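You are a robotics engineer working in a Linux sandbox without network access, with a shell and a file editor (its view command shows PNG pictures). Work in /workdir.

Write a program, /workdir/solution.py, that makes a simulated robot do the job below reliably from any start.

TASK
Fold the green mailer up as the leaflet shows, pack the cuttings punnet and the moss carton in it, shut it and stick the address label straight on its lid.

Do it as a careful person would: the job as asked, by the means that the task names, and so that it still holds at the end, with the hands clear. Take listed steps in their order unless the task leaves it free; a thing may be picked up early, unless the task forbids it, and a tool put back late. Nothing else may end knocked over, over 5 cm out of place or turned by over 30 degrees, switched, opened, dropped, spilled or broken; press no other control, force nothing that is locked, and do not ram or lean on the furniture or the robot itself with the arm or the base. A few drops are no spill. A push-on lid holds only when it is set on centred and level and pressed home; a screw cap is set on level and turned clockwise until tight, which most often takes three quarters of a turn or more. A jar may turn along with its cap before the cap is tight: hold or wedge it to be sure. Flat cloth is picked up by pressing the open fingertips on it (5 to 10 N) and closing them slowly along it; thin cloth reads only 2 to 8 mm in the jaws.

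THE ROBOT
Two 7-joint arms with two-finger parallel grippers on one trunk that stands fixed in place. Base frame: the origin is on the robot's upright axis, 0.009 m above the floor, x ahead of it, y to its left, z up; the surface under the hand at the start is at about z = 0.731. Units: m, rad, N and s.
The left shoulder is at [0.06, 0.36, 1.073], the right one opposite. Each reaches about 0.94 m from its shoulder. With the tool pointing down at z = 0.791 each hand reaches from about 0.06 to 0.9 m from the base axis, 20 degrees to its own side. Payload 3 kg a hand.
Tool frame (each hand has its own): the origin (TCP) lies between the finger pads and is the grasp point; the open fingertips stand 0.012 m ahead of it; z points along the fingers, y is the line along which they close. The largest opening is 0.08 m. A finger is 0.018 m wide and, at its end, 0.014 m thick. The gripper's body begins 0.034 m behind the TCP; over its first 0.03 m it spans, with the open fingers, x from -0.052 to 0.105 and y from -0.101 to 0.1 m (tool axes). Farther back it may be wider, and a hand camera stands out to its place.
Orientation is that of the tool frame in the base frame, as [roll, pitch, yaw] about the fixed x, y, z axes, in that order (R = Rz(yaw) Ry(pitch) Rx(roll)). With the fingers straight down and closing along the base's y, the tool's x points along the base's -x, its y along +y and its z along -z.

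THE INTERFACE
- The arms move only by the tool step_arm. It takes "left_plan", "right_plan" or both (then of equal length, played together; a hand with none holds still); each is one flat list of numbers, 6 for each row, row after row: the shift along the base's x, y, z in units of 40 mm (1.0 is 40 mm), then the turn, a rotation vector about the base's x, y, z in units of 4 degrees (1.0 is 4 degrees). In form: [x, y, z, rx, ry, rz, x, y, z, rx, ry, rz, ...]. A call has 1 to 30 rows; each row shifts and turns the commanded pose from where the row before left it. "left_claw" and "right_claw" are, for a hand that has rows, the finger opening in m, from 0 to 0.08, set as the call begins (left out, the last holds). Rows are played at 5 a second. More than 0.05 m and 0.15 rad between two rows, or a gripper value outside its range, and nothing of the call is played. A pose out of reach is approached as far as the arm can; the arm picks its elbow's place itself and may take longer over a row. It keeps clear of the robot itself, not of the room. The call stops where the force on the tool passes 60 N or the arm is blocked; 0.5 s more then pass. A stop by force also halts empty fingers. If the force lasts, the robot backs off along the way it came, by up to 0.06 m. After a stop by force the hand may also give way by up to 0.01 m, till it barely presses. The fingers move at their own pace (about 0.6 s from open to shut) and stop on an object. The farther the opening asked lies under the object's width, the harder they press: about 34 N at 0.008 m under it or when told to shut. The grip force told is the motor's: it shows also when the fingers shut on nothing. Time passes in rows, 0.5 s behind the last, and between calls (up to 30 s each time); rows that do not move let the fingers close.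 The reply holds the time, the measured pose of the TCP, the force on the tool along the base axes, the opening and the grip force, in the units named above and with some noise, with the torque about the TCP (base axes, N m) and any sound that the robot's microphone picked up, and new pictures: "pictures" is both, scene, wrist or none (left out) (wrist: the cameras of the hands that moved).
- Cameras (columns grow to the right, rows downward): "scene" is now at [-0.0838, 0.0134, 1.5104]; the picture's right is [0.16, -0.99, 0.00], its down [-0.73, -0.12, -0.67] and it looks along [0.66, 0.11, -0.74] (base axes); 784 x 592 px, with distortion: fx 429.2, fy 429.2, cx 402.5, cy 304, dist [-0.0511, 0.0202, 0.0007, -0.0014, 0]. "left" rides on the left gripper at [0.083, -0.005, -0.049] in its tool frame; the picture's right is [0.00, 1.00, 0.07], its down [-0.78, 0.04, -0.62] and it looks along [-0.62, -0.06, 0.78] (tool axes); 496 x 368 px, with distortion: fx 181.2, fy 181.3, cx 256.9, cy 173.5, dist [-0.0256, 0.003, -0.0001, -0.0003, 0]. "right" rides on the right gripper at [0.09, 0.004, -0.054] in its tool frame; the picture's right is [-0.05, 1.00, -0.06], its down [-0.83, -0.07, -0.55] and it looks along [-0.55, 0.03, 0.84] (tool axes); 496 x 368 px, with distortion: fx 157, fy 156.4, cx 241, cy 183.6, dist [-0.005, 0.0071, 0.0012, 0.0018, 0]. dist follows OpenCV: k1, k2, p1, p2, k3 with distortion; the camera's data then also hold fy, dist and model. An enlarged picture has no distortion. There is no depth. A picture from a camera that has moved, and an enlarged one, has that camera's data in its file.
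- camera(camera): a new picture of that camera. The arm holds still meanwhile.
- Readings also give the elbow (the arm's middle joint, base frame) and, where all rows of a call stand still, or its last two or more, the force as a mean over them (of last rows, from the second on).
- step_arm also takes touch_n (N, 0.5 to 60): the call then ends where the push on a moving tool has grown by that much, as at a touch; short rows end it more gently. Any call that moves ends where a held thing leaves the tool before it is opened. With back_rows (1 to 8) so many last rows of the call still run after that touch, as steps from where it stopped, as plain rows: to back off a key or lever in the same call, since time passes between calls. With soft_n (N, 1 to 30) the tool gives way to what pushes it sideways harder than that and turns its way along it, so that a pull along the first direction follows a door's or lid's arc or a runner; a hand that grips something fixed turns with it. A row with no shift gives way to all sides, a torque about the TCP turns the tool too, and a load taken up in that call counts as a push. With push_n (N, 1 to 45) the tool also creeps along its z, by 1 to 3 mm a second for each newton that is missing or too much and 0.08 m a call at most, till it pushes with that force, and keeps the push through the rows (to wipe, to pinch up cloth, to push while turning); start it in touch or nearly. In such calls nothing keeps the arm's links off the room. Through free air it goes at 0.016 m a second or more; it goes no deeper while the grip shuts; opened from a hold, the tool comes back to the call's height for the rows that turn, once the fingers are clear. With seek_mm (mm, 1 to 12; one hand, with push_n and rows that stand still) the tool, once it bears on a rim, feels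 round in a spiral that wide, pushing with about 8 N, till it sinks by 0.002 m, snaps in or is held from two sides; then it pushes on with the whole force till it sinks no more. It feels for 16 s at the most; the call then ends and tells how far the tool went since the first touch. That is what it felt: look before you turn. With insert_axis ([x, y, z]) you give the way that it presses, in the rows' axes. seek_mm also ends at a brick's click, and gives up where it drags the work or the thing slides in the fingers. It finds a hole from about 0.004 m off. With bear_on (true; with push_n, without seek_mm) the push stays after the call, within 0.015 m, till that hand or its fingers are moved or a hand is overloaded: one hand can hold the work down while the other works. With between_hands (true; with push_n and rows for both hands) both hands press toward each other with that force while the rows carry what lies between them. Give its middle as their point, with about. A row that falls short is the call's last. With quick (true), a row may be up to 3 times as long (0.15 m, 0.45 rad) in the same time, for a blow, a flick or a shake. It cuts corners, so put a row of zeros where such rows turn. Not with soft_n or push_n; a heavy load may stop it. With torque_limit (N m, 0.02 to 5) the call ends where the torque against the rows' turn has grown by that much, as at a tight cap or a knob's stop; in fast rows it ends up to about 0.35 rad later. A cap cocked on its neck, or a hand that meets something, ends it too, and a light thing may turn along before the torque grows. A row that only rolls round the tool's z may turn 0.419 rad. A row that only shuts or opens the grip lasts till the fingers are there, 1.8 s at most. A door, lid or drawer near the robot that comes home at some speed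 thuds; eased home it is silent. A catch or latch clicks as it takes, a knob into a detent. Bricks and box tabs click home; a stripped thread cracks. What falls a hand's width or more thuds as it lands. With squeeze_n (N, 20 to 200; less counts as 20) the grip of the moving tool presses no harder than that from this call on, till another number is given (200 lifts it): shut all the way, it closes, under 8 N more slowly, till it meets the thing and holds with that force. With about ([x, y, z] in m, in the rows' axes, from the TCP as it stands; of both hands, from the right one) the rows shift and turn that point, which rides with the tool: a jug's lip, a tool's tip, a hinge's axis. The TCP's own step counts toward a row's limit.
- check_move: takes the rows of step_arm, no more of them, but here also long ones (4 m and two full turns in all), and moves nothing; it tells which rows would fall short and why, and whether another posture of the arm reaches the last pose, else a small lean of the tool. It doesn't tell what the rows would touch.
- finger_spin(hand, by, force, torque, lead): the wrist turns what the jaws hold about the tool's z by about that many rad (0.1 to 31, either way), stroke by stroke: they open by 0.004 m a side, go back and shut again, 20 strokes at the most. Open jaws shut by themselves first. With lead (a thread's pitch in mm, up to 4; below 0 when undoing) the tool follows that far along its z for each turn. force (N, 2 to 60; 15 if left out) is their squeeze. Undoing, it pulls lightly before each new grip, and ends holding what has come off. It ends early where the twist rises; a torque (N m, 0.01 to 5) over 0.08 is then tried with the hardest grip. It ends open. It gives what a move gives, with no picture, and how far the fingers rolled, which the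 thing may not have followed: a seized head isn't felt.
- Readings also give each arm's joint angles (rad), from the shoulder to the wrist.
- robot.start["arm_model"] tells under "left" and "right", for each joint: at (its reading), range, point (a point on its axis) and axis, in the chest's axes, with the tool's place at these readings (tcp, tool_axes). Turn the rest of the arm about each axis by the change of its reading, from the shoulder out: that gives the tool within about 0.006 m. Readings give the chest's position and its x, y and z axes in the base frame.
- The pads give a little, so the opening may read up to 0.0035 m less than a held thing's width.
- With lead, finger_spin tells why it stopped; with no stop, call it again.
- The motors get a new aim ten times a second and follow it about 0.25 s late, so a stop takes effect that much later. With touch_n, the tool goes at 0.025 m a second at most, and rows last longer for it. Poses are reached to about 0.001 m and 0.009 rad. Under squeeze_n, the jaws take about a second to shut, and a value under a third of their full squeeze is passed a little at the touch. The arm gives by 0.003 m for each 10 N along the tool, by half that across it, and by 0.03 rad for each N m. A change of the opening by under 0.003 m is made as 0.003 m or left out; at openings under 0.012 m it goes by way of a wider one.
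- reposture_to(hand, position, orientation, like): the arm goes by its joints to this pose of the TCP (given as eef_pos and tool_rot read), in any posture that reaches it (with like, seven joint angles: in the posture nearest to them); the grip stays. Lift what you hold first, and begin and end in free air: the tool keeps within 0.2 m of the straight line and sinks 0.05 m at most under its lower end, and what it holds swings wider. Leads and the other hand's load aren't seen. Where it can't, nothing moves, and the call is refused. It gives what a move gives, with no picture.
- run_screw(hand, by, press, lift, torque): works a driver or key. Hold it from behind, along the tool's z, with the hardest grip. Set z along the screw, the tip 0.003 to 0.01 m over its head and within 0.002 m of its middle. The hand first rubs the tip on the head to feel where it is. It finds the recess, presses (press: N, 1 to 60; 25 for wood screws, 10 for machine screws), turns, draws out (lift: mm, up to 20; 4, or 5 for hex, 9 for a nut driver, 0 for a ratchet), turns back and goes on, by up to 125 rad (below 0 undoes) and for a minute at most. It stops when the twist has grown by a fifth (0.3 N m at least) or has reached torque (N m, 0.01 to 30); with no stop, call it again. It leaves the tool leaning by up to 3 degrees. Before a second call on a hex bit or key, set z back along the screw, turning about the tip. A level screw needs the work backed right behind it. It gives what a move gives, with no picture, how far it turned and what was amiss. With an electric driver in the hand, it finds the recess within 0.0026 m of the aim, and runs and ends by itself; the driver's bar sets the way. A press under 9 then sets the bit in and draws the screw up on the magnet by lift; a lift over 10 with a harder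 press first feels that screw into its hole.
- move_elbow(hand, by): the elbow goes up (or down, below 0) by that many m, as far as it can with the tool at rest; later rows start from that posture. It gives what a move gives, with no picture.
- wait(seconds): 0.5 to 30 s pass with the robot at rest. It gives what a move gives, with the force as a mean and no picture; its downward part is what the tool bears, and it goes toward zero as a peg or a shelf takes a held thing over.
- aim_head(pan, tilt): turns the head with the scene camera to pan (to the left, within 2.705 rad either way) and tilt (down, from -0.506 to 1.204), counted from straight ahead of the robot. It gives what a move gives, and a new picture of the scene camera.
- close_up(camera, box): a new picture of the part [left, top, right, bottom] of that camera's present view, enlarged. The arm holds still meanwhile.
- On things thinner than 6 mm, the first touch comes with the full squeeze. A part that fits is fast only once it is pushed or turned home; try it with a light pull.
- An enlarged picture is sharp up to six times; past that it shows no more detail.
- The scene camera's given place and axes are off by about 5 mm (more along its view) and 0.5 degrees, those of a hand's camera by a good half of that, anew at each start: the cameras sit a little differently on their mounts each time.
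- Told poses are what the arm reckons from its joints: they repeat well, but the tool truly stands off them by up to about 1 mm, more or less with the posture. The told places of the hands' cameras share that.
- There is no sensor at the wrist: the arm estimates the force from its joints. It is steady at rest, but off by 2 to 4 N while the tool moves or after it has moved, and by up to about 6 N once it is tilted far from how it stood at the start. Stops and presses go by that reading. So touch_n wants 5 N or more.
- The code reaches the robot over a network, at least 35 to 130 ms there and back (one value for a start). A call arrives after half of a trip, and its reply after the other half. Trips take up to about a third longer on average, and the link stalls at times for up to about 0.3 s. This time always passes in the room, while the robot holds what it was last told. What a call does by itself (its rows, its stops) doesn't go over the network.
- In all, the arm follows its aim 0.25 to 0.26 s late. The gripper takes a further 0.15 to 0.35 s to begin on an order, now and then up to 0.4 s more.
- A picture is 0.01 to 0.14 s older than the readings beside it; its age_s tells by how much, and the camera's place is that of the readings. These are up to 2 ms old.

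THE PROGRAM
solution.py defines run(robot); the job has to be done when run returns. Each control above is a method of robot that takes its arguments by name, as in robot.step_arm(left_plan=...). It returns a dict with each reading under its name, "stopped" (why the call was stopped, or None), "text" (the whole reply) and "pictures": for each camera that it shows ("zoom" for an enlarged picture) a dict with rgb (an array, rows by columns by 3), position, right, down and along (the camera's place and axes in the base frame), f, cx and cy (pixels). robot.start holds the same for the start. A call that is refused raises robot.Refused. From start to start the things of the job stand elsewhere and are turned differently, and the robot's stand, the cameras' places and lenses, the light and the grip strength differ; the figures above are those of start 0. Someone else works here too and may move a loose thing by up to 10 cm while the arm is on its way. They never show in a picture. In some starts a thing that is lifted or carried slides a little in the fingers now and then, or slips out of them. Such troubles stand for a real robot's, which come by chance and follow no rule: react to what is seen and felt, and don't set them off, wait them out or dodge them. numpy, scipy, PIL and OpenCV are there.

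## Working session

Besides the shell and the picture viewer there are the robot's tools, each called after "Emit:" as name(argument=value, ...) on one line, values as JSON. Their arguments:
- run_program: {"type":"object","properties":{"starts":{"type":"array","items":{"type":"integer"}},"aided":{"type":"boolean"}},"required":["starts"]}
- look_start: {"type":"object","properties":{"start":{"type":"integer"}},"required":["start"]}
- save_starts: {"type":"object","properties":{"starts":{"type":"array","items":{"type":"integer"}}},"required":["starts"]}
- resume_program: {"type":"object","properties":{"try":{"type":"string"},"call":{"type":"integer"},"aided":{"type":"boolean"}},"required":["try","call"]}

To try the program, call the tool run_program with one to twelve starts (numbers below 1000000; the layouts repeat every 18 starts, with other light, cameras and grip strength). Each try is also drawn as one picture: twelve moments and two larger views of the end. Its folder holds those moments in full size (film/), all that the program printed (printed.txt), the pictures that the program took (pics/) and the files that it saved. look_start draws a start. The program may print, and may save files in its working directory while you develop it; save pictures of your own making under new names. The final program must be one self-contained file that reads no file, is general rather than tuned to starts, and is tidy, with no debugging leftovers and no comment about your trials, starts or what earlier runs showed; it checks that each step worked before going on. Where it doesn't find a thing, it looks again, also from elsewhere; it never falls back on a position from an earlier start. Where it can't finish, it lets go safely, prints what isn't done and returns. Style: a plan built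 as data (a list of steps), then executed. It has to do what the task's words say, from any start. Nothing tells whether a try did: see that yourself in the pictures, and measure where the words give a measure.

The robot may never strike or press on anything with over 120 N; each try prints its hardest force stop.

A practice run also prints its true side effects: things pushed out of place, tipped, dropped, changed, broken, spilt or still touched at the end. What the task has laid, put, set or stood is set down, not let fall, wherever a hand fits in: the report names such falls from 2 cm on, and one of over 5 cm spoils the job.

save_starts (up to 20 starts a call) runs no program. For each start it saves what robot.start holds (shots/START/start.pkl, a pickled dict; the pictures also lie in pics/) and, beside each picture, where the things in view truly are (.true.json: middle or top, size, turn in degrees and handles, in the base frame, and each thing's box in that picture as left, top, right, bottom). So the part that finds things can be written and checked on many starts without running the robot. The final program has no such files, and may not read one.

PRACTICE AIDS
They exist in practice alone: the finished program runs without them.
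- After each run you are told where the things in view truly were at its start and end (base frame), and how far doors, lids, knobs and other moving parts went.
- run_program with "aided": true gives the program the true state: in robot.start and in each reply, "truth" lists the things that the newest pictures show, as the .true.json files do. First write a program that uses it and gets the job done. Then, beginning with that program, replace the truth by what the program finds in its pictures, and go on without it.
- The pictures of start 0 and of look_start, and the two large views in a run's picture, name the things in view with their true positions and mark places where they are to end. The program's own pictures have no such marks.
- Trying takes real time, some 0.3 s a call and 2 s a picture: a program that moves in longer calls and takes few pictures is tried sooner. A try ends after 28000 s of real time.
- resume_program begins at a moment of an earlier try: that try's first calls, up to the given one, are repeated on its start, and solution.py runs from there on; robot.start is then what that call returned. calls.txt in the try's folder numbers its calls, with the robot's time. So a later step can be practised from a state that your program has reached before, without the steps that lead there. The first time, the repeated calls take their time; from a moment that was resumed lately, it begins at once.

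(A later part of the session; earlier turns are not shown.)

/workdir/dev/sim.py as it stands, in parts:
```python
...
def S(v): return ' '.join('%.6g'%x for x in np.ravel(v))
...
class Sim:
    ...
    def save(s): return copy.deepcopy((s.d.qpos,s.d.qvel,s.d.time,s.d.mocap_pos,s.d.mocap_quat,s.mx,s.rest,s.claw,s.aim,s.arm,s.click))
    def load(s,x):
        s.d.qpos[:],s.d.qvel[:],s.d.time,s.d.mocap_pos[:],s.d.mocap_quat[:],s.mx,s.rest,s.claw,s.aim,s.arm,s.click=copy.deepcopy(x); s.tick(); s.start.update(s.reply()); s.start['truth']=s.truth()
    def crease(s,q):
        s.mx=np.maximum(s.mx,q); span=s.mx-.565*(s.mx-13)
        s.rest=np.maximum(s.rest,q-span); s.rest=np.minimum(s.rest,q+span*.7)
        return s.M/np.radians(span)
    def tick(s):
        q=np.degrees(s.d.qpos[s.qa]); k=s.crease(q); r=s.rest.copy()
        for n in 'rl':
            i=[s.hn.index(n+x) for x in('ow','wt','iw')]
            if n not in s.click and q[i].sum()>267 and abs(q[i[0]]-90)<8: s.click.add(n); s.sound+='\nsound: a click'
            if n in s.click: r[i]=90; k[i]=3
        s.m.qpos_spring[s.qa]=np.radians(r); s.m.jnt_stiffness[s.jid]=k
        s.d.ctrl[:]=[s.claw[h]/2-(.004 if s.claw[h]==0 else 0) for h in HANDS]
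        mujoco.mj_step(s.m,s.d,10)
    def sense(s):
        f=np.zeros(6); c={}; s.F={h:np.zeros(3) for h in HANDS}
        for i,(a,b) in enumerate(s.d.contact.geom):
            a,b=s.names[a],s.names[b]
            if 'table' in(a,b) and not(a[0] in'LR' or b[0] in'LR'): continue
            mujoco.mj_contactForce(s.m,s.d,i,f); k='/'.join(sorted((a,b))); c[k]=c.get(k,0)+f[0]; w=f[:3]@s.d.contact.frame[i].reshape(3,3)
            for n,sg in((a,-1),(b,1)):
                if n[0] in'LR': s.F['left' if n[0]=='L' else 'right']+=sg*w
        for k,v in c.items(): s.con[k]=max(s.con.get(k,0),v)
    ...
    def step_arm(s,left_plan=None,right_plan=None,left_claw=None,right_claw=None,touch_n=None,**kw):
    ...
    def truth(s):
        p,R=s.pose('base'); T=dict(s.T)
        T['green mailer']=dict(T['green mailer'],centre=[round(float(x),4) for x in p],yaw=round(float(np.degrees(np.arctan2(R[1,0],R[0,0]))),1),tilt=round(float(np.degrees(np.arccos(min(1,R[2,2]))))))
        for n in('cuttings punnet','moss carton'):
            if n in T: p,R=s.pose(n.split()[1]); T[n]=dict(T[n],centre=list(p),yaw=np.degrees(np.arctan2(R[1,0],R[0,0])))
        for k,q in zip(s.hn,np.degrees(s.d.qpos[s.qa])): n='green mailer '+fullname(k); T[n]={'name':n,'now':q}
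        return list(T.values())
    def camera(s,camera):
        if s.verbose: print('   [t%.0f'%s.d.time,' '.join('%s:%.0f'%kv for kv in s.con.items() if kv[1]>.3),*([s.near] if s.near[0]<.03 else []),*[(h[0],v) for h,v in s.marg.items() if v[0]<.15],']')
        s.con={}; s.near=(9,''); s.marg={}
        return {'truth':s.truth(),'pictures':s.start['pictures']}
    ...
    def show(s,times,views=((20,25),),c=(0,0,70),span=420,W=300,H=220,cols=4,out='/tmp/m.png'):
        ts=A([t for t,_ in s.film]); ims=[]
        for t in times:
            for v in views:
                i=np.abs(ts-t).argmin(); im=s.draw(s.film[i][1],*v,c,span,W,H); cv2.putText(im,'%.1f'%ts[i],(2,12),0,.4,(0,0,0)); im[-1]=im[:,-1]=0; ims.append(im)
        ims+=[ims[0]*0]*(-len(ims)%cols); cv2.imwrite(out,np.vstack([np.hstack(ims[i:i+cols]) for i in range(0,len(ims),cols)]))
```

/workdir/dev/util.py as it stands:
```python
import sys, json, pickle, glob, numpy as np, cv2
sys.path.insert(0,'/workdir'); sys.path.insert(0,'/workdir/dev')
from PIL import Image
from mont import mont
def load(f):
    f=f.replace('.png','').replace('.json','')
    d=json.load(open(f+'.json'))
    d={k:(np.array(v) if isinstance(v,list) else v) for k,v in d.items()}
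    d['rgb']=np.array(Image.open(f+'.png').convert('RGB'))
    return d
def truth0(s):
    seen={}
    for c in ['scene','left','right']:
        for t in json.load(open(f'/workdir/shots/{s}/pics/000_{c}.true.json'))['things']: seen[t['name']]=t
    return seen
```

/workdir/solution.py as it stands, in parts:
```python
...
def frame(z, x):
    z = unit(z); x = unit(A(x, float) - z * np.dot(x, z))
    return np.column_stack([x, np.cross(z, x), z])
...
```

```bash
cd /workdir
python3 - <<'E'
s=open('dev/sim.py').read()
i=s.index("        s.mx=np.maximum(s.mx,q); span"); j=s.index("    def tick")
s=s[:i]+"""        s.mx=np.maximum(s.mx,q); band=np.maximum(1.3,.06*s.mx); fast=s.mx-.565*(s.mx-13)+band+.02*s.mx; slow=np.maximum(12,.47*s.mx)
        s.rest=np.clip(s.rest,q-fast,q+fast*.7); s.rest+=(np.clip(s.rest,q-slow,q+slow*.45)-s.rest)*.01/4
        k=s.M/np.radians(slow); s.m.dof_frictionloss[s.m.jnt_dofadr[s.jid]]=k*np.radians(band)
        return k
"""+s[j:]
s=s.replace("T[n]={'name':n,'now':q}","T[n]={'name':n,'now':q}")
open('dev/sim.py','w').write(s)
E
mkdir -p src && cat > src/a_motion.py <<'E'
"""Fold the mailer, pack the punnet and the carton in it, shut it and label it.

Lengths are in mm and angles in degrees; the robot's own units appear only where it is called.
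The mailer's frame has its origin under the middle of the base, x to the right and y toward the lid.
A hand's pose is the middle of its fingertips' ends, with the tool's axes.
"""
import cv2
import numpy as np
from scipy import ndimage
from scipy.optimize import least_squares
from scipy.spatial.transform import Rotation

HANDS = ('left', 'right')
SIDE = {'left': -1, 'right': 1}
OTHER = {'left': 'right', 'right': 'left'}
TIP_AHEAD = 12.0
FAST, STEADY, SLOW = 220, 60, 15


class Trouble(Exception):
    """A step did not have the effect that it should have."""


# ---------------------------------------------------------------- geometry

def vec(*values):
    return np.array(values, float)


def unit(v):
    return np.asarray(v, float) / np.linalg.norm(v)


def heading(angle):
    return vec(np.cos(np.radians(angle)), np.sin(np.radians(angle)))


def azimuth(v):
    return np.degrees(np.arctan2(v[1], v[0]))


def wrapped(angle, middle=0, period=360):
    return (angle - middle + period / 2) % period + middle - period / 2


def turn(axis, angle):
    return Rotation.from_euler(axis, angle, degrees=True).as_matrix()


def spin(vector):
    return Rotation.from_rotvec(vector, degrees=True).as_matrix()


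def spin_of(matrix):
    return Rotation.from_matrix(matrix).as_rotvec(degrees=True)


def sweep(first, last, step=6):
    return np.linspace(first, last, int(abs(last - first) / step) + 2)


def tool(camera, lean_x=0, lean_y=0):
    """Axes of a tool that points down, its camera at this azimuth and its wrist leaning toward +x and +y."""
    return turn('x', -lean_y) @ turn('y', lean_x) @ turn('z', camera) @ np.diag([1.0, -1.0, -1.0])


def shifted(pose, by):
    return pose[0] + by, pose[1]


def raised(pose, by):
    return shifted(pose, vec(0, 0, by))


def backed(pose, by):
    return shifted(pose, -by * pose[1][:, 2])


class Frame:
    """A level frame."""

    def __init__(self, origin, yaw):
        self.origin, self.yaw = np.array(origin, float), float(yaw)
        self.axes = turn('z', self.yaw)

    def world(self, points):
        return self.origin + np.asarray(points, float) @ self.axes.T

    def local(self, points):
        return (np.asarray(points, float) - self.origin) @ self.axes

    def pose(self, x, y, z, axes):
        return self.world([x, y, z]), self.axes @ axes


# ---------------------------------------------------------------- the arms

class Arms:
    """Moves the hands through poses and keeps track of where they are aimed."""

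    def __init__(self, robot, readings):
        self.robot, self.readings = robot, readings
        self.heard = ''
        self.resync()

    def resync(self):
        self.aim = {hand: self.pose(hand) for hand in HANDS}

    def pose(self, hand):
        axes = Rotation.from_euler('xyz', self.readings[hand + '_tool_rot']).as_matrix()
        return 1000 * vec(*self.readings[hand + '_eef_pos']) + TIP_AHEAD * axes[:, 2], axes

    def force(self, hand):
        return vec(*self.readings[hand + '_force'])

    def opening(self, hand):
        return 1000 * self.readings[hand + '_opening']

    def wait(self, seconds):
        self.readings = self.robot.wait(seconds=seconds)

    def rows(self, paths, speed):
        """Cuts the hands' paths into rows, so that they pass their poses together."""
        poses = {hand: [self.aim[hand]] for hand in paths}
        for i in range(max(map(len, paths.values()))):
            legs = {}
            for hand, path in paths.items():
                (place, axes), goal = poses[hand][-1], path[min(i, len(path) - 1)]
                legs[hand] = place, axes, goal[0] - place, spin_of(goal[1] @ axes.T)
            count = max(max(np.linalg.norm(shift) / (speed / 5), np.linalg.norm(twist) / 8, 0.1)
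                        for _, _, shift, twist in legs.values())
            for part in np.linspace(0, 1, int(np.ceil(count)) + 1)[1:]:
                for hand, (place, axes, shift, twist) in legs.items():
                    poses[hand].append((place + part * shift, spin(part * twist) @ axes))
        return poses

    def move(self, paths, speed=FAST, jaws=None, **options):
        """Plays the paths. Tells whether a touch ended them; that also ends the other hand's press."""
        poses = self.rows(paths, speed)
        for first in range(0, len(next(iter(poses.values()))) - 1, 30):
            call = {hand + '_claw': opening / 1000 for hand, opening in (jaws or {}).items()}
            for hand in paths:
                part = [backed(pose, TIP_AHEAD) for pose in poses[hand][first:first + 31]]
                call[hand + '_plan'] = [float(value) for a, b in zip(part, part[1:])
                                        for value in (*(b[0] - a[0]) / 40, *spin_of(b[1] @ a[1].T) / 4)]
            self.readings = self.robot.step_arm(**call, **options)
            self.aim.update({hand: poses[hand][first:first + 31][-1] for hand in paths})
            stop, text = self.readings['stopped'], self.readings['text']
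            self.heard += text
            if stop:
                self.resync()
                if 'touch_n' in options and 'limit' not in stop:
                    return True
                raise Trouble(stop)
            short = [hand for hand in paths if hand + ' hand out of reach' in text]
            if short:
                self.aim.update({hand: self.pose(hand) for hand in short})
                raise Trouble('a pose is out of reach for the %s hand' % short[0])
        return False

    def go(self, hand, *path, speed=FAST, jaws=None, **options):
        return self.move({hand: path}, speed, None if jaws is None else {hand: jaws}, **options)

    def grip(self, hand, opening, **options):
        self.go(hand, *[self.aim[hand]] * 4, jaws=opening, **options)
        return self.opening(hand)

    def flight(self, hand, goal):
        """A straight path to the goal on which the wrist rolls the way round that its joint allows."""
        ends = []
        for place, axes in (self.aim[hand], goal):
            lean = np.cross([0, 0, -1], axes[:, 2])
            lean *= np.degrees(np.arctan2(np.linalg.norm(lean), -axes[2, 2])) / max(np.linalg.norm(lean), 1e-9)
            ends.append(np.r_[place, lean, wrapped(azimuth(spin(-lean) @ axes[:, 0]), ROLL_MIDDLE[hand])])
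        change = ends[1] - ends[0]
        count = int(max(np.linalg.norm(change[:3]) / 43, np.linalg.norm(change[3:]) / 7)) + 2
        return [(e[:3], spin(e[3:6]) @ tool(e[6])) for e in np.linspace(*ends, count)[1:]]

    def touch_down(self, hand, depth):
        """Lowers the hand till it touches something, and gives its pose there."""
        if not self.go(hand, raised(self.aim[hand], -depth), speed=10, touch_n=6):
            raise Trouble('the %s hand felt nothing under it' % hand)
        return self.pose(hand)


ROLL_MIDDLE = {'left': 125, 'right': -100}
E
cat > src/c_steps.py <<'E'


# ---------------------------------------------------------------- folding

CARD = 3.0
HALF_DEPTH, HALF_LENGTH, WALL = 51.5, 88.0, 63.0
EAR_HINGE, WING_HINGE, LID, TUCK = 84.5, 76.0, 99.0, 57.5
FRONT = -90


def outward(hand):
    """The azimuth of the mailer's end on this hand's side."""
    return 90 - 90 * SIDE[hand]


def park(job, hand, axes=None, jaws=None):
    """Takes the hand up and out to its own side, and turns it there for what it does next."""
    arms, box = job.arms, job.box
    x, y, z = box.local(arms.aim[hand][0])
    out = box.world([SIDE[hand] * max(SIDE[hand] * x, 240), min(y, 0), max(z, 150)]), arms.aim[hand][1]
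    arms.go(hand, raised(arms.aim[hand], max(0, 110 - z)), out)
    goal = box.pose(SIDE[hand] * 250, -20, 150, tool(outward(hand)) if axes is None else axes)
    arms.go(hand, *arms.flight(hand, goal), jaws=jaws)


def hold_flap(job, hand):
    """Presses the flat side flap on this hand's side onto the table."""
    axes = tool(outward(hand), lean_x=SIDE[hand] * 24)
    park(job, hand, axes, jaws=70)
    touching = job.box.pose(SIDE[hand] * 160, 0, CARD + 3.6, axes)
    job.arms.go(hand, raised(touching, 100), raised(touching, 6))
    job.arms.go(hand, raised(touching, -10), speed=SLOW)


def wall_pusher(job, way, x, angle, reach, below=0, lean=0):
    """Pose of a shut hand whose side holds the front (-1) or back (+1) wall up at this angle."""
    corner = vec(HALF_DEPTH, CARD / 2) + reach * heading(angle) + CARD / 2 * heading(angle - 90)
    y, z = corner - below * heading(max(angle, 90 - lean)) + 9 * heading(-lean)
    return job.box.pose(x, way * y, z, tool(FRONT, lean_y=way * lean))


def raise_wall(job, hand, way):
    """Lifts the wall by its edge, then folds it well over so that it springs back to nearly upright."""
    arms, x = job.arms, -SIDE[hand] * 36
    length = WALL + (LID + TUCK if way > 0 else 0)
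    first, overlap = (32, 7) if way > 0 else (58, 10)
    park(job, hand, tool(FRONT), jaws=0)
    hold_flap(job, OTHER[hand])
    job.locate()
    beside = raised(wall_pusher(job, way, x, 0, length + 8), -1)
    arms.go(hand, raised(beside, 130), raised(beside, 7))
    arms.go(hand, beside, raised(wall_pusher(job, way, x, 0, length - overlap), -1), speed=SLOW)
    job.note('pressed')
    arms.go(hand, *[wall_pusher(job, way, x, a, length - overlap * heading(a)[0] ** 2) for a in sweep(0, first, 4)],
            speed=STEADY)
    job.note('lifted')
    arms.go(hand, *[wall_pusher(job, way, x, a, length + 10) for a in sweep(first, 3, 10)], raised(beside, 5))
    job.locate()
    rest = 10 if way > 0 else 20
    lean = lambda a: np.interp(a, [50, 110], [0, 32]) if way > 0 else 0
    arms.go(hand, *[wall_pusher(job, way, x, a, length - np.interp(a, [rest, 60], [5, 0]), 14, lean(a))
                    for a in sweep(rest, 122)], speed=STEADY)
    job.note('over')
    arms.go(hand, *[wall_pusher(job, way, x, a, 52, 0, lean(a)) for a in (126, 132, 138)], speed=STEADY)
    arms.wait(9)
    job.note('held')
    arms.go(hand, *[wall_pusher(job, way, x, a, length, 14, lean(a)) for a in sweep(122, 55, 10)], speed=2 * STEADY)
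    arms.go(hand, raised(arms.aim[hand], 70))
    job.locate()


def fold_ears(job, hand):
    """Hooks each ear at this end round with one finger, then holds both well in till their creases settle."""
    arms, side, gap = job.arms, SIDE[hand], 52
    axes = tool(outward(hand) + 180, lean_x=side * 52)
    park(job, hand, axes, jaws=gap)

    def finger(way, x, y):
        return job.box.pose(side * (x + 5.5), way * (y - gap / 2), 22, axes)

    arms.go(hand, raised(finger(1, 165, 72), 60))
    for way in (1, -1):
        arms.go(hand, finger(way, 165, 72))
        arms.go(hand, finger(way, 116, 72), finger(way, 116, 54), finger(way, 112, 42), finger(way, 103, 32),
                finger(way, 90, gap / 2), finger(way, 60, gap / 2), speed=STEADY)
        if way < 0:
            arms.wait(9)
        job.note('in')
        arms.go(hand, finger(way, 100, gap / 2), speed=STEADY)
        arms.go(hand, finger(way, 165, gap / 2))
    job.locate()
E
cat > src/dev.py <<'E'


class Job:
    def __init__(self, robot):
        self.robot = robot
        self.arms = Arms(robot, robot.wait(seconds=0.5))
        self.z = None
        self.locate()

    def truth(self, label=''):
        T = {t['name'].replace('green mailer ', ''): t for t in self.robot.camera(camera='scene').get('truth', [])}
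        m = T.get('green mailer')
        F = [(self.box.axes.T @ self.arms.force(h)).round().astype(int).tolist() for h in HANDS] if self.z else ''
        print('%.0f' % self.arms.readings['time_s'], label, m and (*[round(1000 * c) for c in m['centre']], m['yaw'], m['tilt']), *F,
              ' '.join('%s=%.0f' % (''.join(w[0] for w in k.split()), t['now']) for k, t in sorted(T.items()) if 'now' in t and 'switch' not in k and abs(t['now']) > 1.9),
              *[l for l in self.arms.heard.split('\n') if 'click' in l or 'sound' in l or 'out of reach' in l])
        self.arms.heard = ''
        return T

    note = truth

    def locate(self):
        self.T = self.truth()
        m = self.T['green mailer']
        self.z = self.z or TABLE_Z or 1000 * m['foot_top_z'][0] + 0.6
        self.box = Frame([1000 * m['centre'][0], 1000 * m['centre'][1], self.z], m['yaw'])


TABLE_Z = None
STEPS = [(raise_wall, 'left', 1), (park, 'left'), (raise_wall, 'right', -1), (fold_ears, 'right'), (hold_flap, 'right'), (fold_ears, 'left'), (park, 'right')]


def run(robot):
    job = Job(robot)
    try:
        for step, *args in STEPS:
            step(job, *args)
    except Trouble as e:
        print('TROUBLE', step.__name__, str(e)[:150]); job.note()
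    robot.wait(seconds=0.5)
E
cat > build.sh <<'E'
cd /workdir; cat src/a_motion.py src/c_steps.py src/dev.py > solution.py
E
cat > dev/try.py <<'E'
"""python3 dev/try.py 'steps' [load=..] [save=..] [show=t,t,..]"""
import sys; sys.path[:0]=['/workdir','/workdir/dev']
import os; os.system('sh /workdir/build.sh')
from sim import *
import solution as S
o=dict(a.split('=',1) for a in sys.argv[2:]); E=lambda k,d:eval(o[k]) if k in o else d
s=Sim(E('start',1),pose=E('pose',None),edge=E('edge',95),mu=E('mu',.85),muc=E('muc',.35),verbose=E('v',1)); S.TABLE_Z=s.z*1000
if 'load' in o: s.load(pickle.load(open(f'/tmp/{o["load"]}.pkl','rb')))
if sys.argv[1]: S.STEPS=eval(sys.argv[1],vars(S))
S.run(s)
if 'save' in o: pickle.dump(s.save(),open(f'/tmp/{o["save"]}.pkl','wb'))
if 'show' in o: s.show(E('show',0),E('views',((20,25),)),c=E('c',(0,0,70)),span=E('span',420))
E
python3 - <<'E'
s=open('/workdir/dev/sim.py').read()
s=s.replace("k='/'.join(sorted((a,b)))","k='/'.join(sorted(n.rstrip('+-').replace('Lg','Lf').replace('Rg','Rf') for n in(a,b)))").replace("print('   [t%.0f'%s.d.time,","print('   [',")
open('/workdir/dev/sim.py','w').write(s)
E
python3 dev/try.py '' save=ears | cut -c1-170
```

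```text
   [  ]
1  (487, 145, 736, -99.0, 0) 
   [ Rf/riw:24 ]
11  (487, 145, 737, -99.0, 0) [0, 0, 0] [2, 0, 7] 
   [ Rf/riw:27 Lf/table:13 Lf/tf:10 ]
16 pressed (484, 146, 737, -98.5, 0) [-3, 10, 4] [0, -2, 24] 
   [ Lf/table:4 Lf/tf:8 Rf/riw:27 ]
21 lifted (482, 147, 737, -98.3, 0) [0, 0, 0] [-1, -1, 23] 
   [ Rf/riw:27 ]
22  (482, 148, 737, -98.3, 0) [0, 0, 0] [-2, 0, 24] 
   [ Rf/riw:27 (-0.037, 'body/side+') ]
32 over (483, 149, 737, -98.4, 0) [0, 0, 0] [-1, 0, 24] 
   [ Rf/riw:27 (-0.031, 'body/side+') ]
44 held (483, 150, 737, -98.5, 0) [0, 0, 0] [0, 0, 24] 
   [ Rf/riw:24 (-0.037, 'body/side+') ]
50  (483, 150, 737, -98.5, 0) [0, 0, 0] [0, 0, 24] 
   [ Rf/riw:24 Lf/liw:24 ]
65  (483, 150, 737, -98.5, 0) [2, 0, 24] [0, 0, 0] 
   [ Lf/liw:27 Rf/fw:9 (0.028, 'body/body') ]
70 pressed (493, 149, 737, -96.2, 0) [-1, 2, 26] [4, -6, 0] liw=2
   [ Rf/fw:7 Lf/liw:30 (0.028, 'body/body') ]
74 lifted (515, 147, 737, -89.9, 0) [0, 3, 23] [0, 0, 0] 
   [ Lf/liw:27 ]
76  (515, 146, 737, -89.9, 0) [1, 1, 24] [0, 0, 0] 
   [ Lf/liw:27 (0.016, 'cam/body') ]
81 over (515, 146, 737, -89.9, 0) [0, 0, 19] [0, 0, 0] 
   [ Lf/liw:26 (0.008, 'cam/body') ]
91 held (515, 146, 737, -89.9, 0) [0, 0, 25] [0, 0, 0] 
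   [ Lf/liw:26 (0.016, 'cam/body') ]
94  (515, 146, 737, -89.9, 0) [0, 0, 26] [0, 0, 0] 
   [ Lf/liw:27 (0.017, 'w6/body') ]
105 in (514, 145, 737, -90.0, 0) [0, 0, 26] [0, 0, 0] 
   [ Lf/liw:27 ]
121 in (514, 145, 737, -90.1, 0) [0, 0, 25] [0, 0, 0] 
   [ Lf/liw:25 ]
123  (514, 145, 737, -90.1, 0) [0, 0, 24] [0, 0, 0] 
   [ Lf/liw:27 Rf/riw:27 ]
147 in (514, 148, 737, -90.2, 0) [0, 0, 0] [-2, 0, 23] 
   [ Rf/riw:27 ]
163 in (514, 150, 736, -90.3, 0) [0, 0, 0] [-1, 0, 24] 
   [ Rf/riw:25 ]
165  (514, 150, 736, -90.3, 0) [0, 0, 0] [0, 0, 24] 
```

```bash
cd /workdir && ls -la . src dev
```

```text
.:
total 60
drwxr-xr-x  8 agent agent  4096 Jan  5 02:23 .
drwxr-xr-x 22 root  root   4096 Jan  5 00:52 ..
-rw-r--r--  1 agent agent    73 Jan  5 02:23 build.sh
drwxr-xr-x  2 agent agent  4096 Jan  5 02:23 dev
-rw-r--r--  1 agent agent   572 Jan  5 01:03 mont.py
drwxr-xr-x  2 agent agent  4096 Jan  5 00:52 pics
drwxr-xr-x 23 agent agent  4096 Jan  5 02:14 runs
drwxr-xr-x 28 agent agent  4096 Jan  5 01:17 shots
-rw-r--r--  1 agent agent 12693 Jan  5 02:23 solution.py
drwxr-xr-x  2 agent agent  4096 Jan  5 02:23 src
drwxr-xr-x  3 agent agent  4096 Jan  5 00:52 start0

dev:
total 92
drwxr-xr-x 2 agent agent  4096 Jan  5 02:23 .
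drwxr-xr-x 8 agent agent  4096 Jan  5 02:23 ..
-rw-r--r-- 1 agent agent  5263 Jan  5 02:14 base.py
-rw-r--r-- 1 agent agent   759 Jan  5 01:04 e1.py
-rw-r--r-- 1 agent agent  1801 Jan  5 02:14 e10.py
-rw-r--r-- 1 agent agent  1964 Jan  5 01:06 e2.py
-rw-r--r-- 1 agent agent  1120 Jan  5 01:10 e3.py
-rw-r--r-- 1 agent agent  1315 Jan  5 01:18 e4.py
-rw-r--r-- 1 agent agent  1676 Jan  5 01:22 e5.py
-rw-r--r-- 1 agent agent  2187 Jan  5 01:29 e6.py
-rw-r--r-- 1 agent agent  1730 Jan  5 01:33 e7.py
-rw-r--r-- 1 agent agent  2586 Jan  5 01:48 e8.py
-rw-r--r-- 1 agent agent  2823 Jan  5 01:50 e9.py
-rw-r--r-- 1 agent agent   796 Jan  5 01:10 ecommon.py
-rw-r--r-- 1 agent agent   925 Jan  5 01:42 layouts.py
-rw-r--r-- 1 agent agent 16405 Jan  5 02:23 sim.py
-rw-r--r-- 1 agent agent   717 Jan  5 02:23 try.py
-rw-r--r-- 1 agent agent   587 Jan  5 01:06 util.py

src:
total 24
drwxr-xr-x 2 agent agent 4096 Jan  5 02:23 .
drwxr-xr-x 8 agent agent 4096 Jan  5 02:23 ..
-rw-r--r-- 1 agent agent 7020 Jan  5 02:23 a_motion.py
-rw-r--r-- 1 agent agent 4067 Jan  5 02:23 c_steps.py
-rw-r--r-- 1 agent agent 1606 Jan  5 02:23 dev.py
```

```bash
cd /workdir && cat build.sh src/a_motion.py src/c_steps.py src/dev.py dev/try.py
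```

```text
cd /workdir; cat src/a_motion.py src/c_steps.py src/dev.py > solution.py
"""Fold the mailer, pack the punnet and the carton in it, shut it and label it.

Lengths are in mm and angles in degrees; the robot's own units appear only where it is called.
The mailer's frame has its origin under the middle of the base, x to the right and y toward the lid.
A hand's pose is the middle of its fingertips' ends, with the tool's axes.
"""
import cv2
import numpy as np
from scipy import ndimage
from scipy.optimize import least_squares
from scipy.spatial.transform import Rotation

HANDS = ('left', 'right')
SIDE = {'left': -1, 'right': 1}
OTHER = {'left': 'right', 'right': 'left'}
TIP_AHEAD = 12.0
FAST, STEADY, SLOW = 220, 60, 15


class Trouble(Exception):
    """A step did not have the effect that it should have."""


# ---------------------------------------------------------------- geometry

def vec(*values):
    return np.array(values, float)


def unit(v):
    return np.asarray(v, float) / np.linalg.norm(v)


def heading(angle):
    return vec(np.cos(np.radians(angle)), np.sin(np.radians(angle)))


def azimuth(v):
    return np.degrees(np.arctan2(v[1], v[0]))


def wrapped(angle, middle=0, period=360):
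    return (angle - middle + period / 2) % period + middle - period / 2


def turn(axis, angle):
    return Rotation.from_euler(axis, angle, degrees=True).as_matrix()


def spin(vector):
    return Rotation.from_rotvec(vector, degrees=True).as_matrix()


def spin_of(matrix):
    return Rotation.from_matrix(matrix).as_rotvec(degrees=True)


def sweep(first, last, step=6):
    return np.linspace(first, last, int(abs(last - first) / step) + 2)


def tool(camera, lean_x=0, lean_y=0):
    """Axes of a tool that points down, its camera at this azimuth and its wrist leaning toward +x and +y."""
    return turn('x', -lean_y) @ turn('y', lean_x) @ turn('z', camera) @ np.diag([1.0, -1.0, -1.0])


def shifted(pose, by):
    return pose[0] + by, pose[1]


def raised(pose, by):
    return shifted(pose, vec(0, 0, by))


def backed(pose, by):
    return shifted(pose, -by * pose[1][:, 2])


class Frame:
    """A level frame."""

    def __init__(self, origin, yaw):
        self.origin, self.yaw = np.array(origin, float), float(yaw)
        self.axes = turn('z', self.yaw)

    def world(self, points):
        return self.origin + np.asarray(points, float) @ self.axes.T

    def local(self, points):
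        return (np.asarray(points, float) - self.origin) @ self.axes

    def pose(self, x, y, z, axes):
        return self.world([x, y, z]), self.axes @ axes


# ---------------------------------------------------------------- the arms

class Arms:
    """Moves the hands through poses and keeps track of where they are aimed."""

    def __init__(self, robot, readings):
        self.robot, self.readings = robot, readings
        self.heard = ''
        self.resync()

    def resync(self):
        self.aim = {hand: self.pose(hand) for hand in HANDS}

    def pose(self, hand):
        axes = Rotation.from_euler('xyz', self.readings[hand + '_tool_rot']).as_matrix()
        return 1000 * vec(*self.readings[hand + '_eef_pos']) + TIP_AHEAD * axes[:, 2], axes

    def force(self, hand):
        return vec(*self.readings[hand + '_force'])

    def opening(self, hand):
        return 1000 * self.readings[hand + '_opening']

    def wait(self, seconds):
        self.readings = self.robot.wait(seconds=seconds)

    def rows(self, paths, speed):
        """Cuts the hands' paths into rows, so that they pass their poses together."""
        poses = {hand: [self.aim[hand]] for hand in paths}
        for i in range(max(map(len, paths.values()))):
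            legs = {}
            for hand, path in paths.items():
                (place, axes), goal = poses[hand][-1], path[min(i, len(path) - 1)]
                legs[hand] = place, axes, goal[0] - place, spin_of(goal[1] @ axes.T)
            count = max(max(np.linalg.norm(shift) / (speed / 5), np.linalg.norm(twist) / 8, 0.1)
                        for _, _, shift, twist in legs.values())
            for part in np.linspace(0, 1, int(np.ceil(count)) + 1)[1:]:
                for hand, (place, axes, shift, twist) in legs.items():
                    poses[hand].append((place + part * shift, spin(part * twist) @ axes))
        return poses

    def move(self, paths, speed=FAST, jaws=None, **options):
        """Plays the paths. Tells whether a touch ended them; that also ends the other hand's press."""
        poses = self.rows(paths, speed)
        for first in range(0, len(next(iter(poses.values()))) - 1, 30):
            call = {hand + '_claw': opening / 1000 for hand, opening in (jaws or {}).items()}
            for hand in paths:
                part = [backed(pose, TIP_AHEAD) for pose in poses[hand][first:first + 31]]
                call[hand + '_plan'] = [float(value) for a, b in zip(part, part[1:])
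                                        for value in (*(b[0] - a[0]) / 40, *spin_of(b[1] @ a[1].T) / 4)]
            self.readings = self.robot.step_arm(**call, **options)
            self.aim.update({hand: poses[hand][first:first + 31][-1] for hand in paths})
            stop, text = self.readings['stopped'], self.readings['text']
            self.heard += text
            if stop:
                self.resync()
                if 'touch_n' in options and 'limit' not in stop:
                    return True
                raise Trouble(stop)
            short = [hand for hand in paths if hand + ' hand out of reach' in text]
            if short:
                self.aim.update({hand: self.pose(hand) for hand in short})
                raise Trouble('a pose is out of reach for the %s hand' % short[0])
        return False

    def go(self, hand, *path, speed=FAST, jaws=None, **options):
        return self.move({hand: path}, speed, None if jaws is None else {hand: jaws}, **options)

    def grip(self, hand, opening, **options):
        self.go(hand, *[self.aim[hand]] * 4, jaws=opening, **options)
        return self.opening(hand)

    def flight(self, hand, goal):
        """A straight path to the goal on which the wrist rolls the way round that its joint allows."""
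        ends = []
        for place, axes in (self.aim[hand], goal):
            lean = np.cross([0, 0, -1], axes[:, 2])
            lean *= np.degrees(np.arctan2(np.linalg.norm(lean), -axes[2, 2])) / max(np.linalg.norm(lean), 1e-9)
            ends.append(np.r_[place, lean, wrapped(azimuth(spin(-lean) @ axes[:, 0]), ROLL_MIDDLE[hand])])
        change = ends[1] - ends[0]
        count = int(max(np.linalg.norm(change[:3]) / 43, np.linalg.norm(change[3:]) / 7)) + 2
        return [(e[:3], spin(e[3:6]) @ tool(e[6])) for e in np.linspace(*ends, count)[1:]]

    def touch_down(self, hand, depth):
        """Lowers the hand till it touches something, and gives its pose there."""
        if not self.go(hand, raised(self.aim[hand], -depth), speed=10, touch_n=6):
            raise Trouble('the %s hand felt nothing under it' % hand)
        return self.pose(hand)


ROLL_MIDDLE = {'left': 125, 'right': -100}


# ---------------------------------------------------------------- folding

CARD = 3.0
HALF_DEPTH, HALF_LENGTH, WALL = 51.5, 88.0, 63.0
EAR_HINGE, WING_HINGE, LID, TUCK = 84.5, 76.0, 99.0, 57.5
FRONT = -90


def outward(hand):
    """The azimuth of the mailer's end on this hand's side."""
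    return 90 - 90 * SIDE[hand]


def park(job, hand, axes=None, jaws=None):
    """Takes the hand up and out to its own side, and turns it there for what it does next."""
    arms, box = job.arms, job.box
    x, y, z = box.local(arms.aim[hand][0])
    out = box.world([SIDE[hand] * max(SIDE[hand] * x, 240), min(y, 0), max(z, 150)]), arms.aim[hand][1]
    arms.go(hand, raised(arms.aim[hand], max(0, 110 - z)), out)
    goal = box.pose(SIDE[hand] * 250, -20, 150, tool(outward(hand)) if axes is None else axes)
    arms.go(hand, *arms.flight(hand, goal), jaws=jaws)


def hold_flap(job, hand):
    """Presses the flat side flap on this hand's side onto the table."""
    axes = tool(outward(hand), lean_x=SIDE[hand] * 24)
    park(job, hand, axes, jaws=70)
    touching = job.box.pose(SIDE[hand] * 160, 0, CARD + 3.6, axes)
    job.arms.go(hand, raised(touching, 100), raised(touching, 6))
    job.arms.go(hand, raised(touching, -10), speed=SLOW)


def wall_pusher(job, way, x, angle, reach, below=0, lean=0):
    """Pose of a shut hand whose side holds the front (-1) or back (+1) wall up at this angle."""
    corner = vec(HALF_DEPTH, CARD / 2) + reach * heading(angle) + CARD / 2 * heading(angle - 90)
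    y, z = corner - below * heading(max(angle, 90 - lean)) + 9 * heading(-lean)
    return job.box.pose(x, way * y, z, tool(FRONT, lean_y=way * lean))


def raise_wall(job, hand, way):
    """Lifts the wall by its edge, then folds it well over so that it springs back to nearly upright."""
    arms, x = job.arms, -SIDE[hand] * 36
    length = WALL + (LID + TUCK if way > 0 else 0)
    first, overlap = (32, 7) if way > 0 else (58, 10)
    park(job, hand, tool(FRONT), jaws=0)
    hold_flap(job, OTHER[hand])
    job.locate()
    beside = raised(wall_pusher(job, way, x, 0, length + 8), -1)
    arms.go(hand, raised(beside, 130), raised(beside, 7))
    arms.go(hand, beside, raised(wall_pusher(job, way, x, 0, length - overlap), -1), speed=SLOW)
    job.note('pressed')
    arms.go(hand, *[wall_pusher(job, way, x, a, length - overlap * heading(a)[0] ** 2) for a in sweep(0, first, 4)],
            speed=STEADY)
    job.note('lifted')
    arms.go(hand, *[wall_pusher(job, way, x, a, length + 10) for a in sweep(first, 3, 10)], raised(beside, 5))
    job.locate()
    rest = 10 if way > 0 else 20
    lean = lambda a: np.interp(a, [50, 110], [0, 32]) if way > 0 else 0
    arms.go(hand, *[wall_pusher(job, way, x, a, length - np.interp(a, [rest, 60], [5, 0]), 14, lean(a))
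                    for a in sweep(rest, 122)], speed=STEADY)
    job.note('over')
    arms.go(hand, *[wall_pusher(job, way, x, a, 52, 0, lean(a)) for a in (126, 132, 138)], speed=STEADY)
    arms.wait(9)
    job.note('held')
    arms.go(hand, *[wall_pusher(job, way, x, a, length, 14, lean(a)) for a in sweep(122, 55, 10)], speed=2 * STEADY)
    arms.go(hand, raised(arms.aim[hand], 70))
    job.locate()


def fold_ears(job, hand):
    """Hooks each ear at this end round with one finger, then holds both well in till their creases settle."""
    arms, side, gap = job.arms, SIDE[hand], 52
    axes = tool(outward(hand) + 180, lean_x=side * 52)
    park(job, hand, axes, jaws=gap)

    def finger(way, x, y):
        return job.box.pose(side * (x + 5.5), way * (y - gap / 2), 22, axes)

    arms.go(hand, raised(finger(1, 165, 72), 60))
    for way in (1, -1):
        arms.go(hand, finger(way, 165, 72))
        arms.go(hand, finger(way, 116, 72), finger(way, 116, 54), finger(way, 112, 42), finger(way, 103, 32),
                finger(way, 90, gap / 2), finger(way, 60, gap / 2), speed=STEADY)
        if way < 0:
            arms.wait(9)
        job.note('in')
        arms.go(hand, finger(way, 100, gap / 2), speed=STEADY)
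        arms.go(hand, finger(way, 165, gap / 2))
    job.locate()


class Job:
    def __init__(self, robot):
        self.robot = robot
        self.arms = Arms(robot, robot.wait(seconds=0.5))
        self.z = None
        self.locate()

    def truth(self, label=''):
        T = {t['name'].replace('green mailer ', ''): t for t in self.robot.camera(camera='scene').get('truth', [])}
        m = T.get('green mailer')
        F = [(self.box.axes.T @ self.arms.force(h)).round().astype(int).tolist() for h in HANDS] if self.z else ''
        print('%.0f' % self.arms.readings['time_s'], label, m and (*[round(1000 * c) for c in m['centre']], m['yaw'], m['tilt']), *F,
              ' '.join('%s=%.0f' % (''.join(w[0] for w in k.split()), t['now']) for k, t in sorted(T.items()) if 'now' in t and 'switch' not in k and abs(t['now']) > 1.9),
              *[l for l in self.arms.heard.split('\n') if 'click' in l or 'sound' in l or 'out of reach' in l])
        self.arms.heard = ''
        return T

    note = truth

    def locate(self):
        self.T = self.truth()
        m = self.T['green mailer']
        self.z = self.z or TABLE_Z or 1000 * m['foot_top_z'][0] + 0.6
        self.box = Frame([1000 * m['centre'][0], 1000 * m['centre'][1], self.z], m['yaw'])


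TABLE_Z = None
STEPS = [(raise_wall, 'left', 1), (park, 'left'), (raise_wall, 'right', -1), (fold_ears, 'right'), (hold_flap, 'right'), (fold_ears, 'left'), (park, 'right')]


def run(robot):
    job = Job(robot)
    try:
        for step, *args in STEPS:
            step(job, *args)
    except Trouble as e:
        print('TROUBLE', step.__name__, str(e)[:150]); job.note()
    robot.wait(seconds=0.5)
"""python3 dev/try.py 'steps' [load=..] [save=..] [show=t,t,..]"""
import sys; sys.path[:0]=['/workdir','/workdir/dev']
import os; os.system('sh /workdir/build.sh')
from sim import *
import solution as S
o=dict(a.split('=',1) for a in sys.argv[2:]); E=lambda k,d:eval(o[k]) if k in o else d
s=Sim(E('start',1),pose=E('pose',None),edge=E('edge',95),mu=E('mu',.85),muc=E('muc',.35),verbose=E('v',1)); S.TABLE_Z=s.z*1000
if 'load' in o: s.load(pickle.load(open(f'/tmp/{o["load"]}.pkl','rb')))
if sys.argv[1]: S.STEPS=eval(sys.argv[1],vars(S))
S.run(s)
if 'save' in o: pickle.dump(s.save(),open(f'/tmp/{o["save"]}.pkl','wb'))
if 'show' in o: s.show(E('show',0),E('views',((20,25),)),c=E('c',(0,0,70)),span=E('span',420))
```

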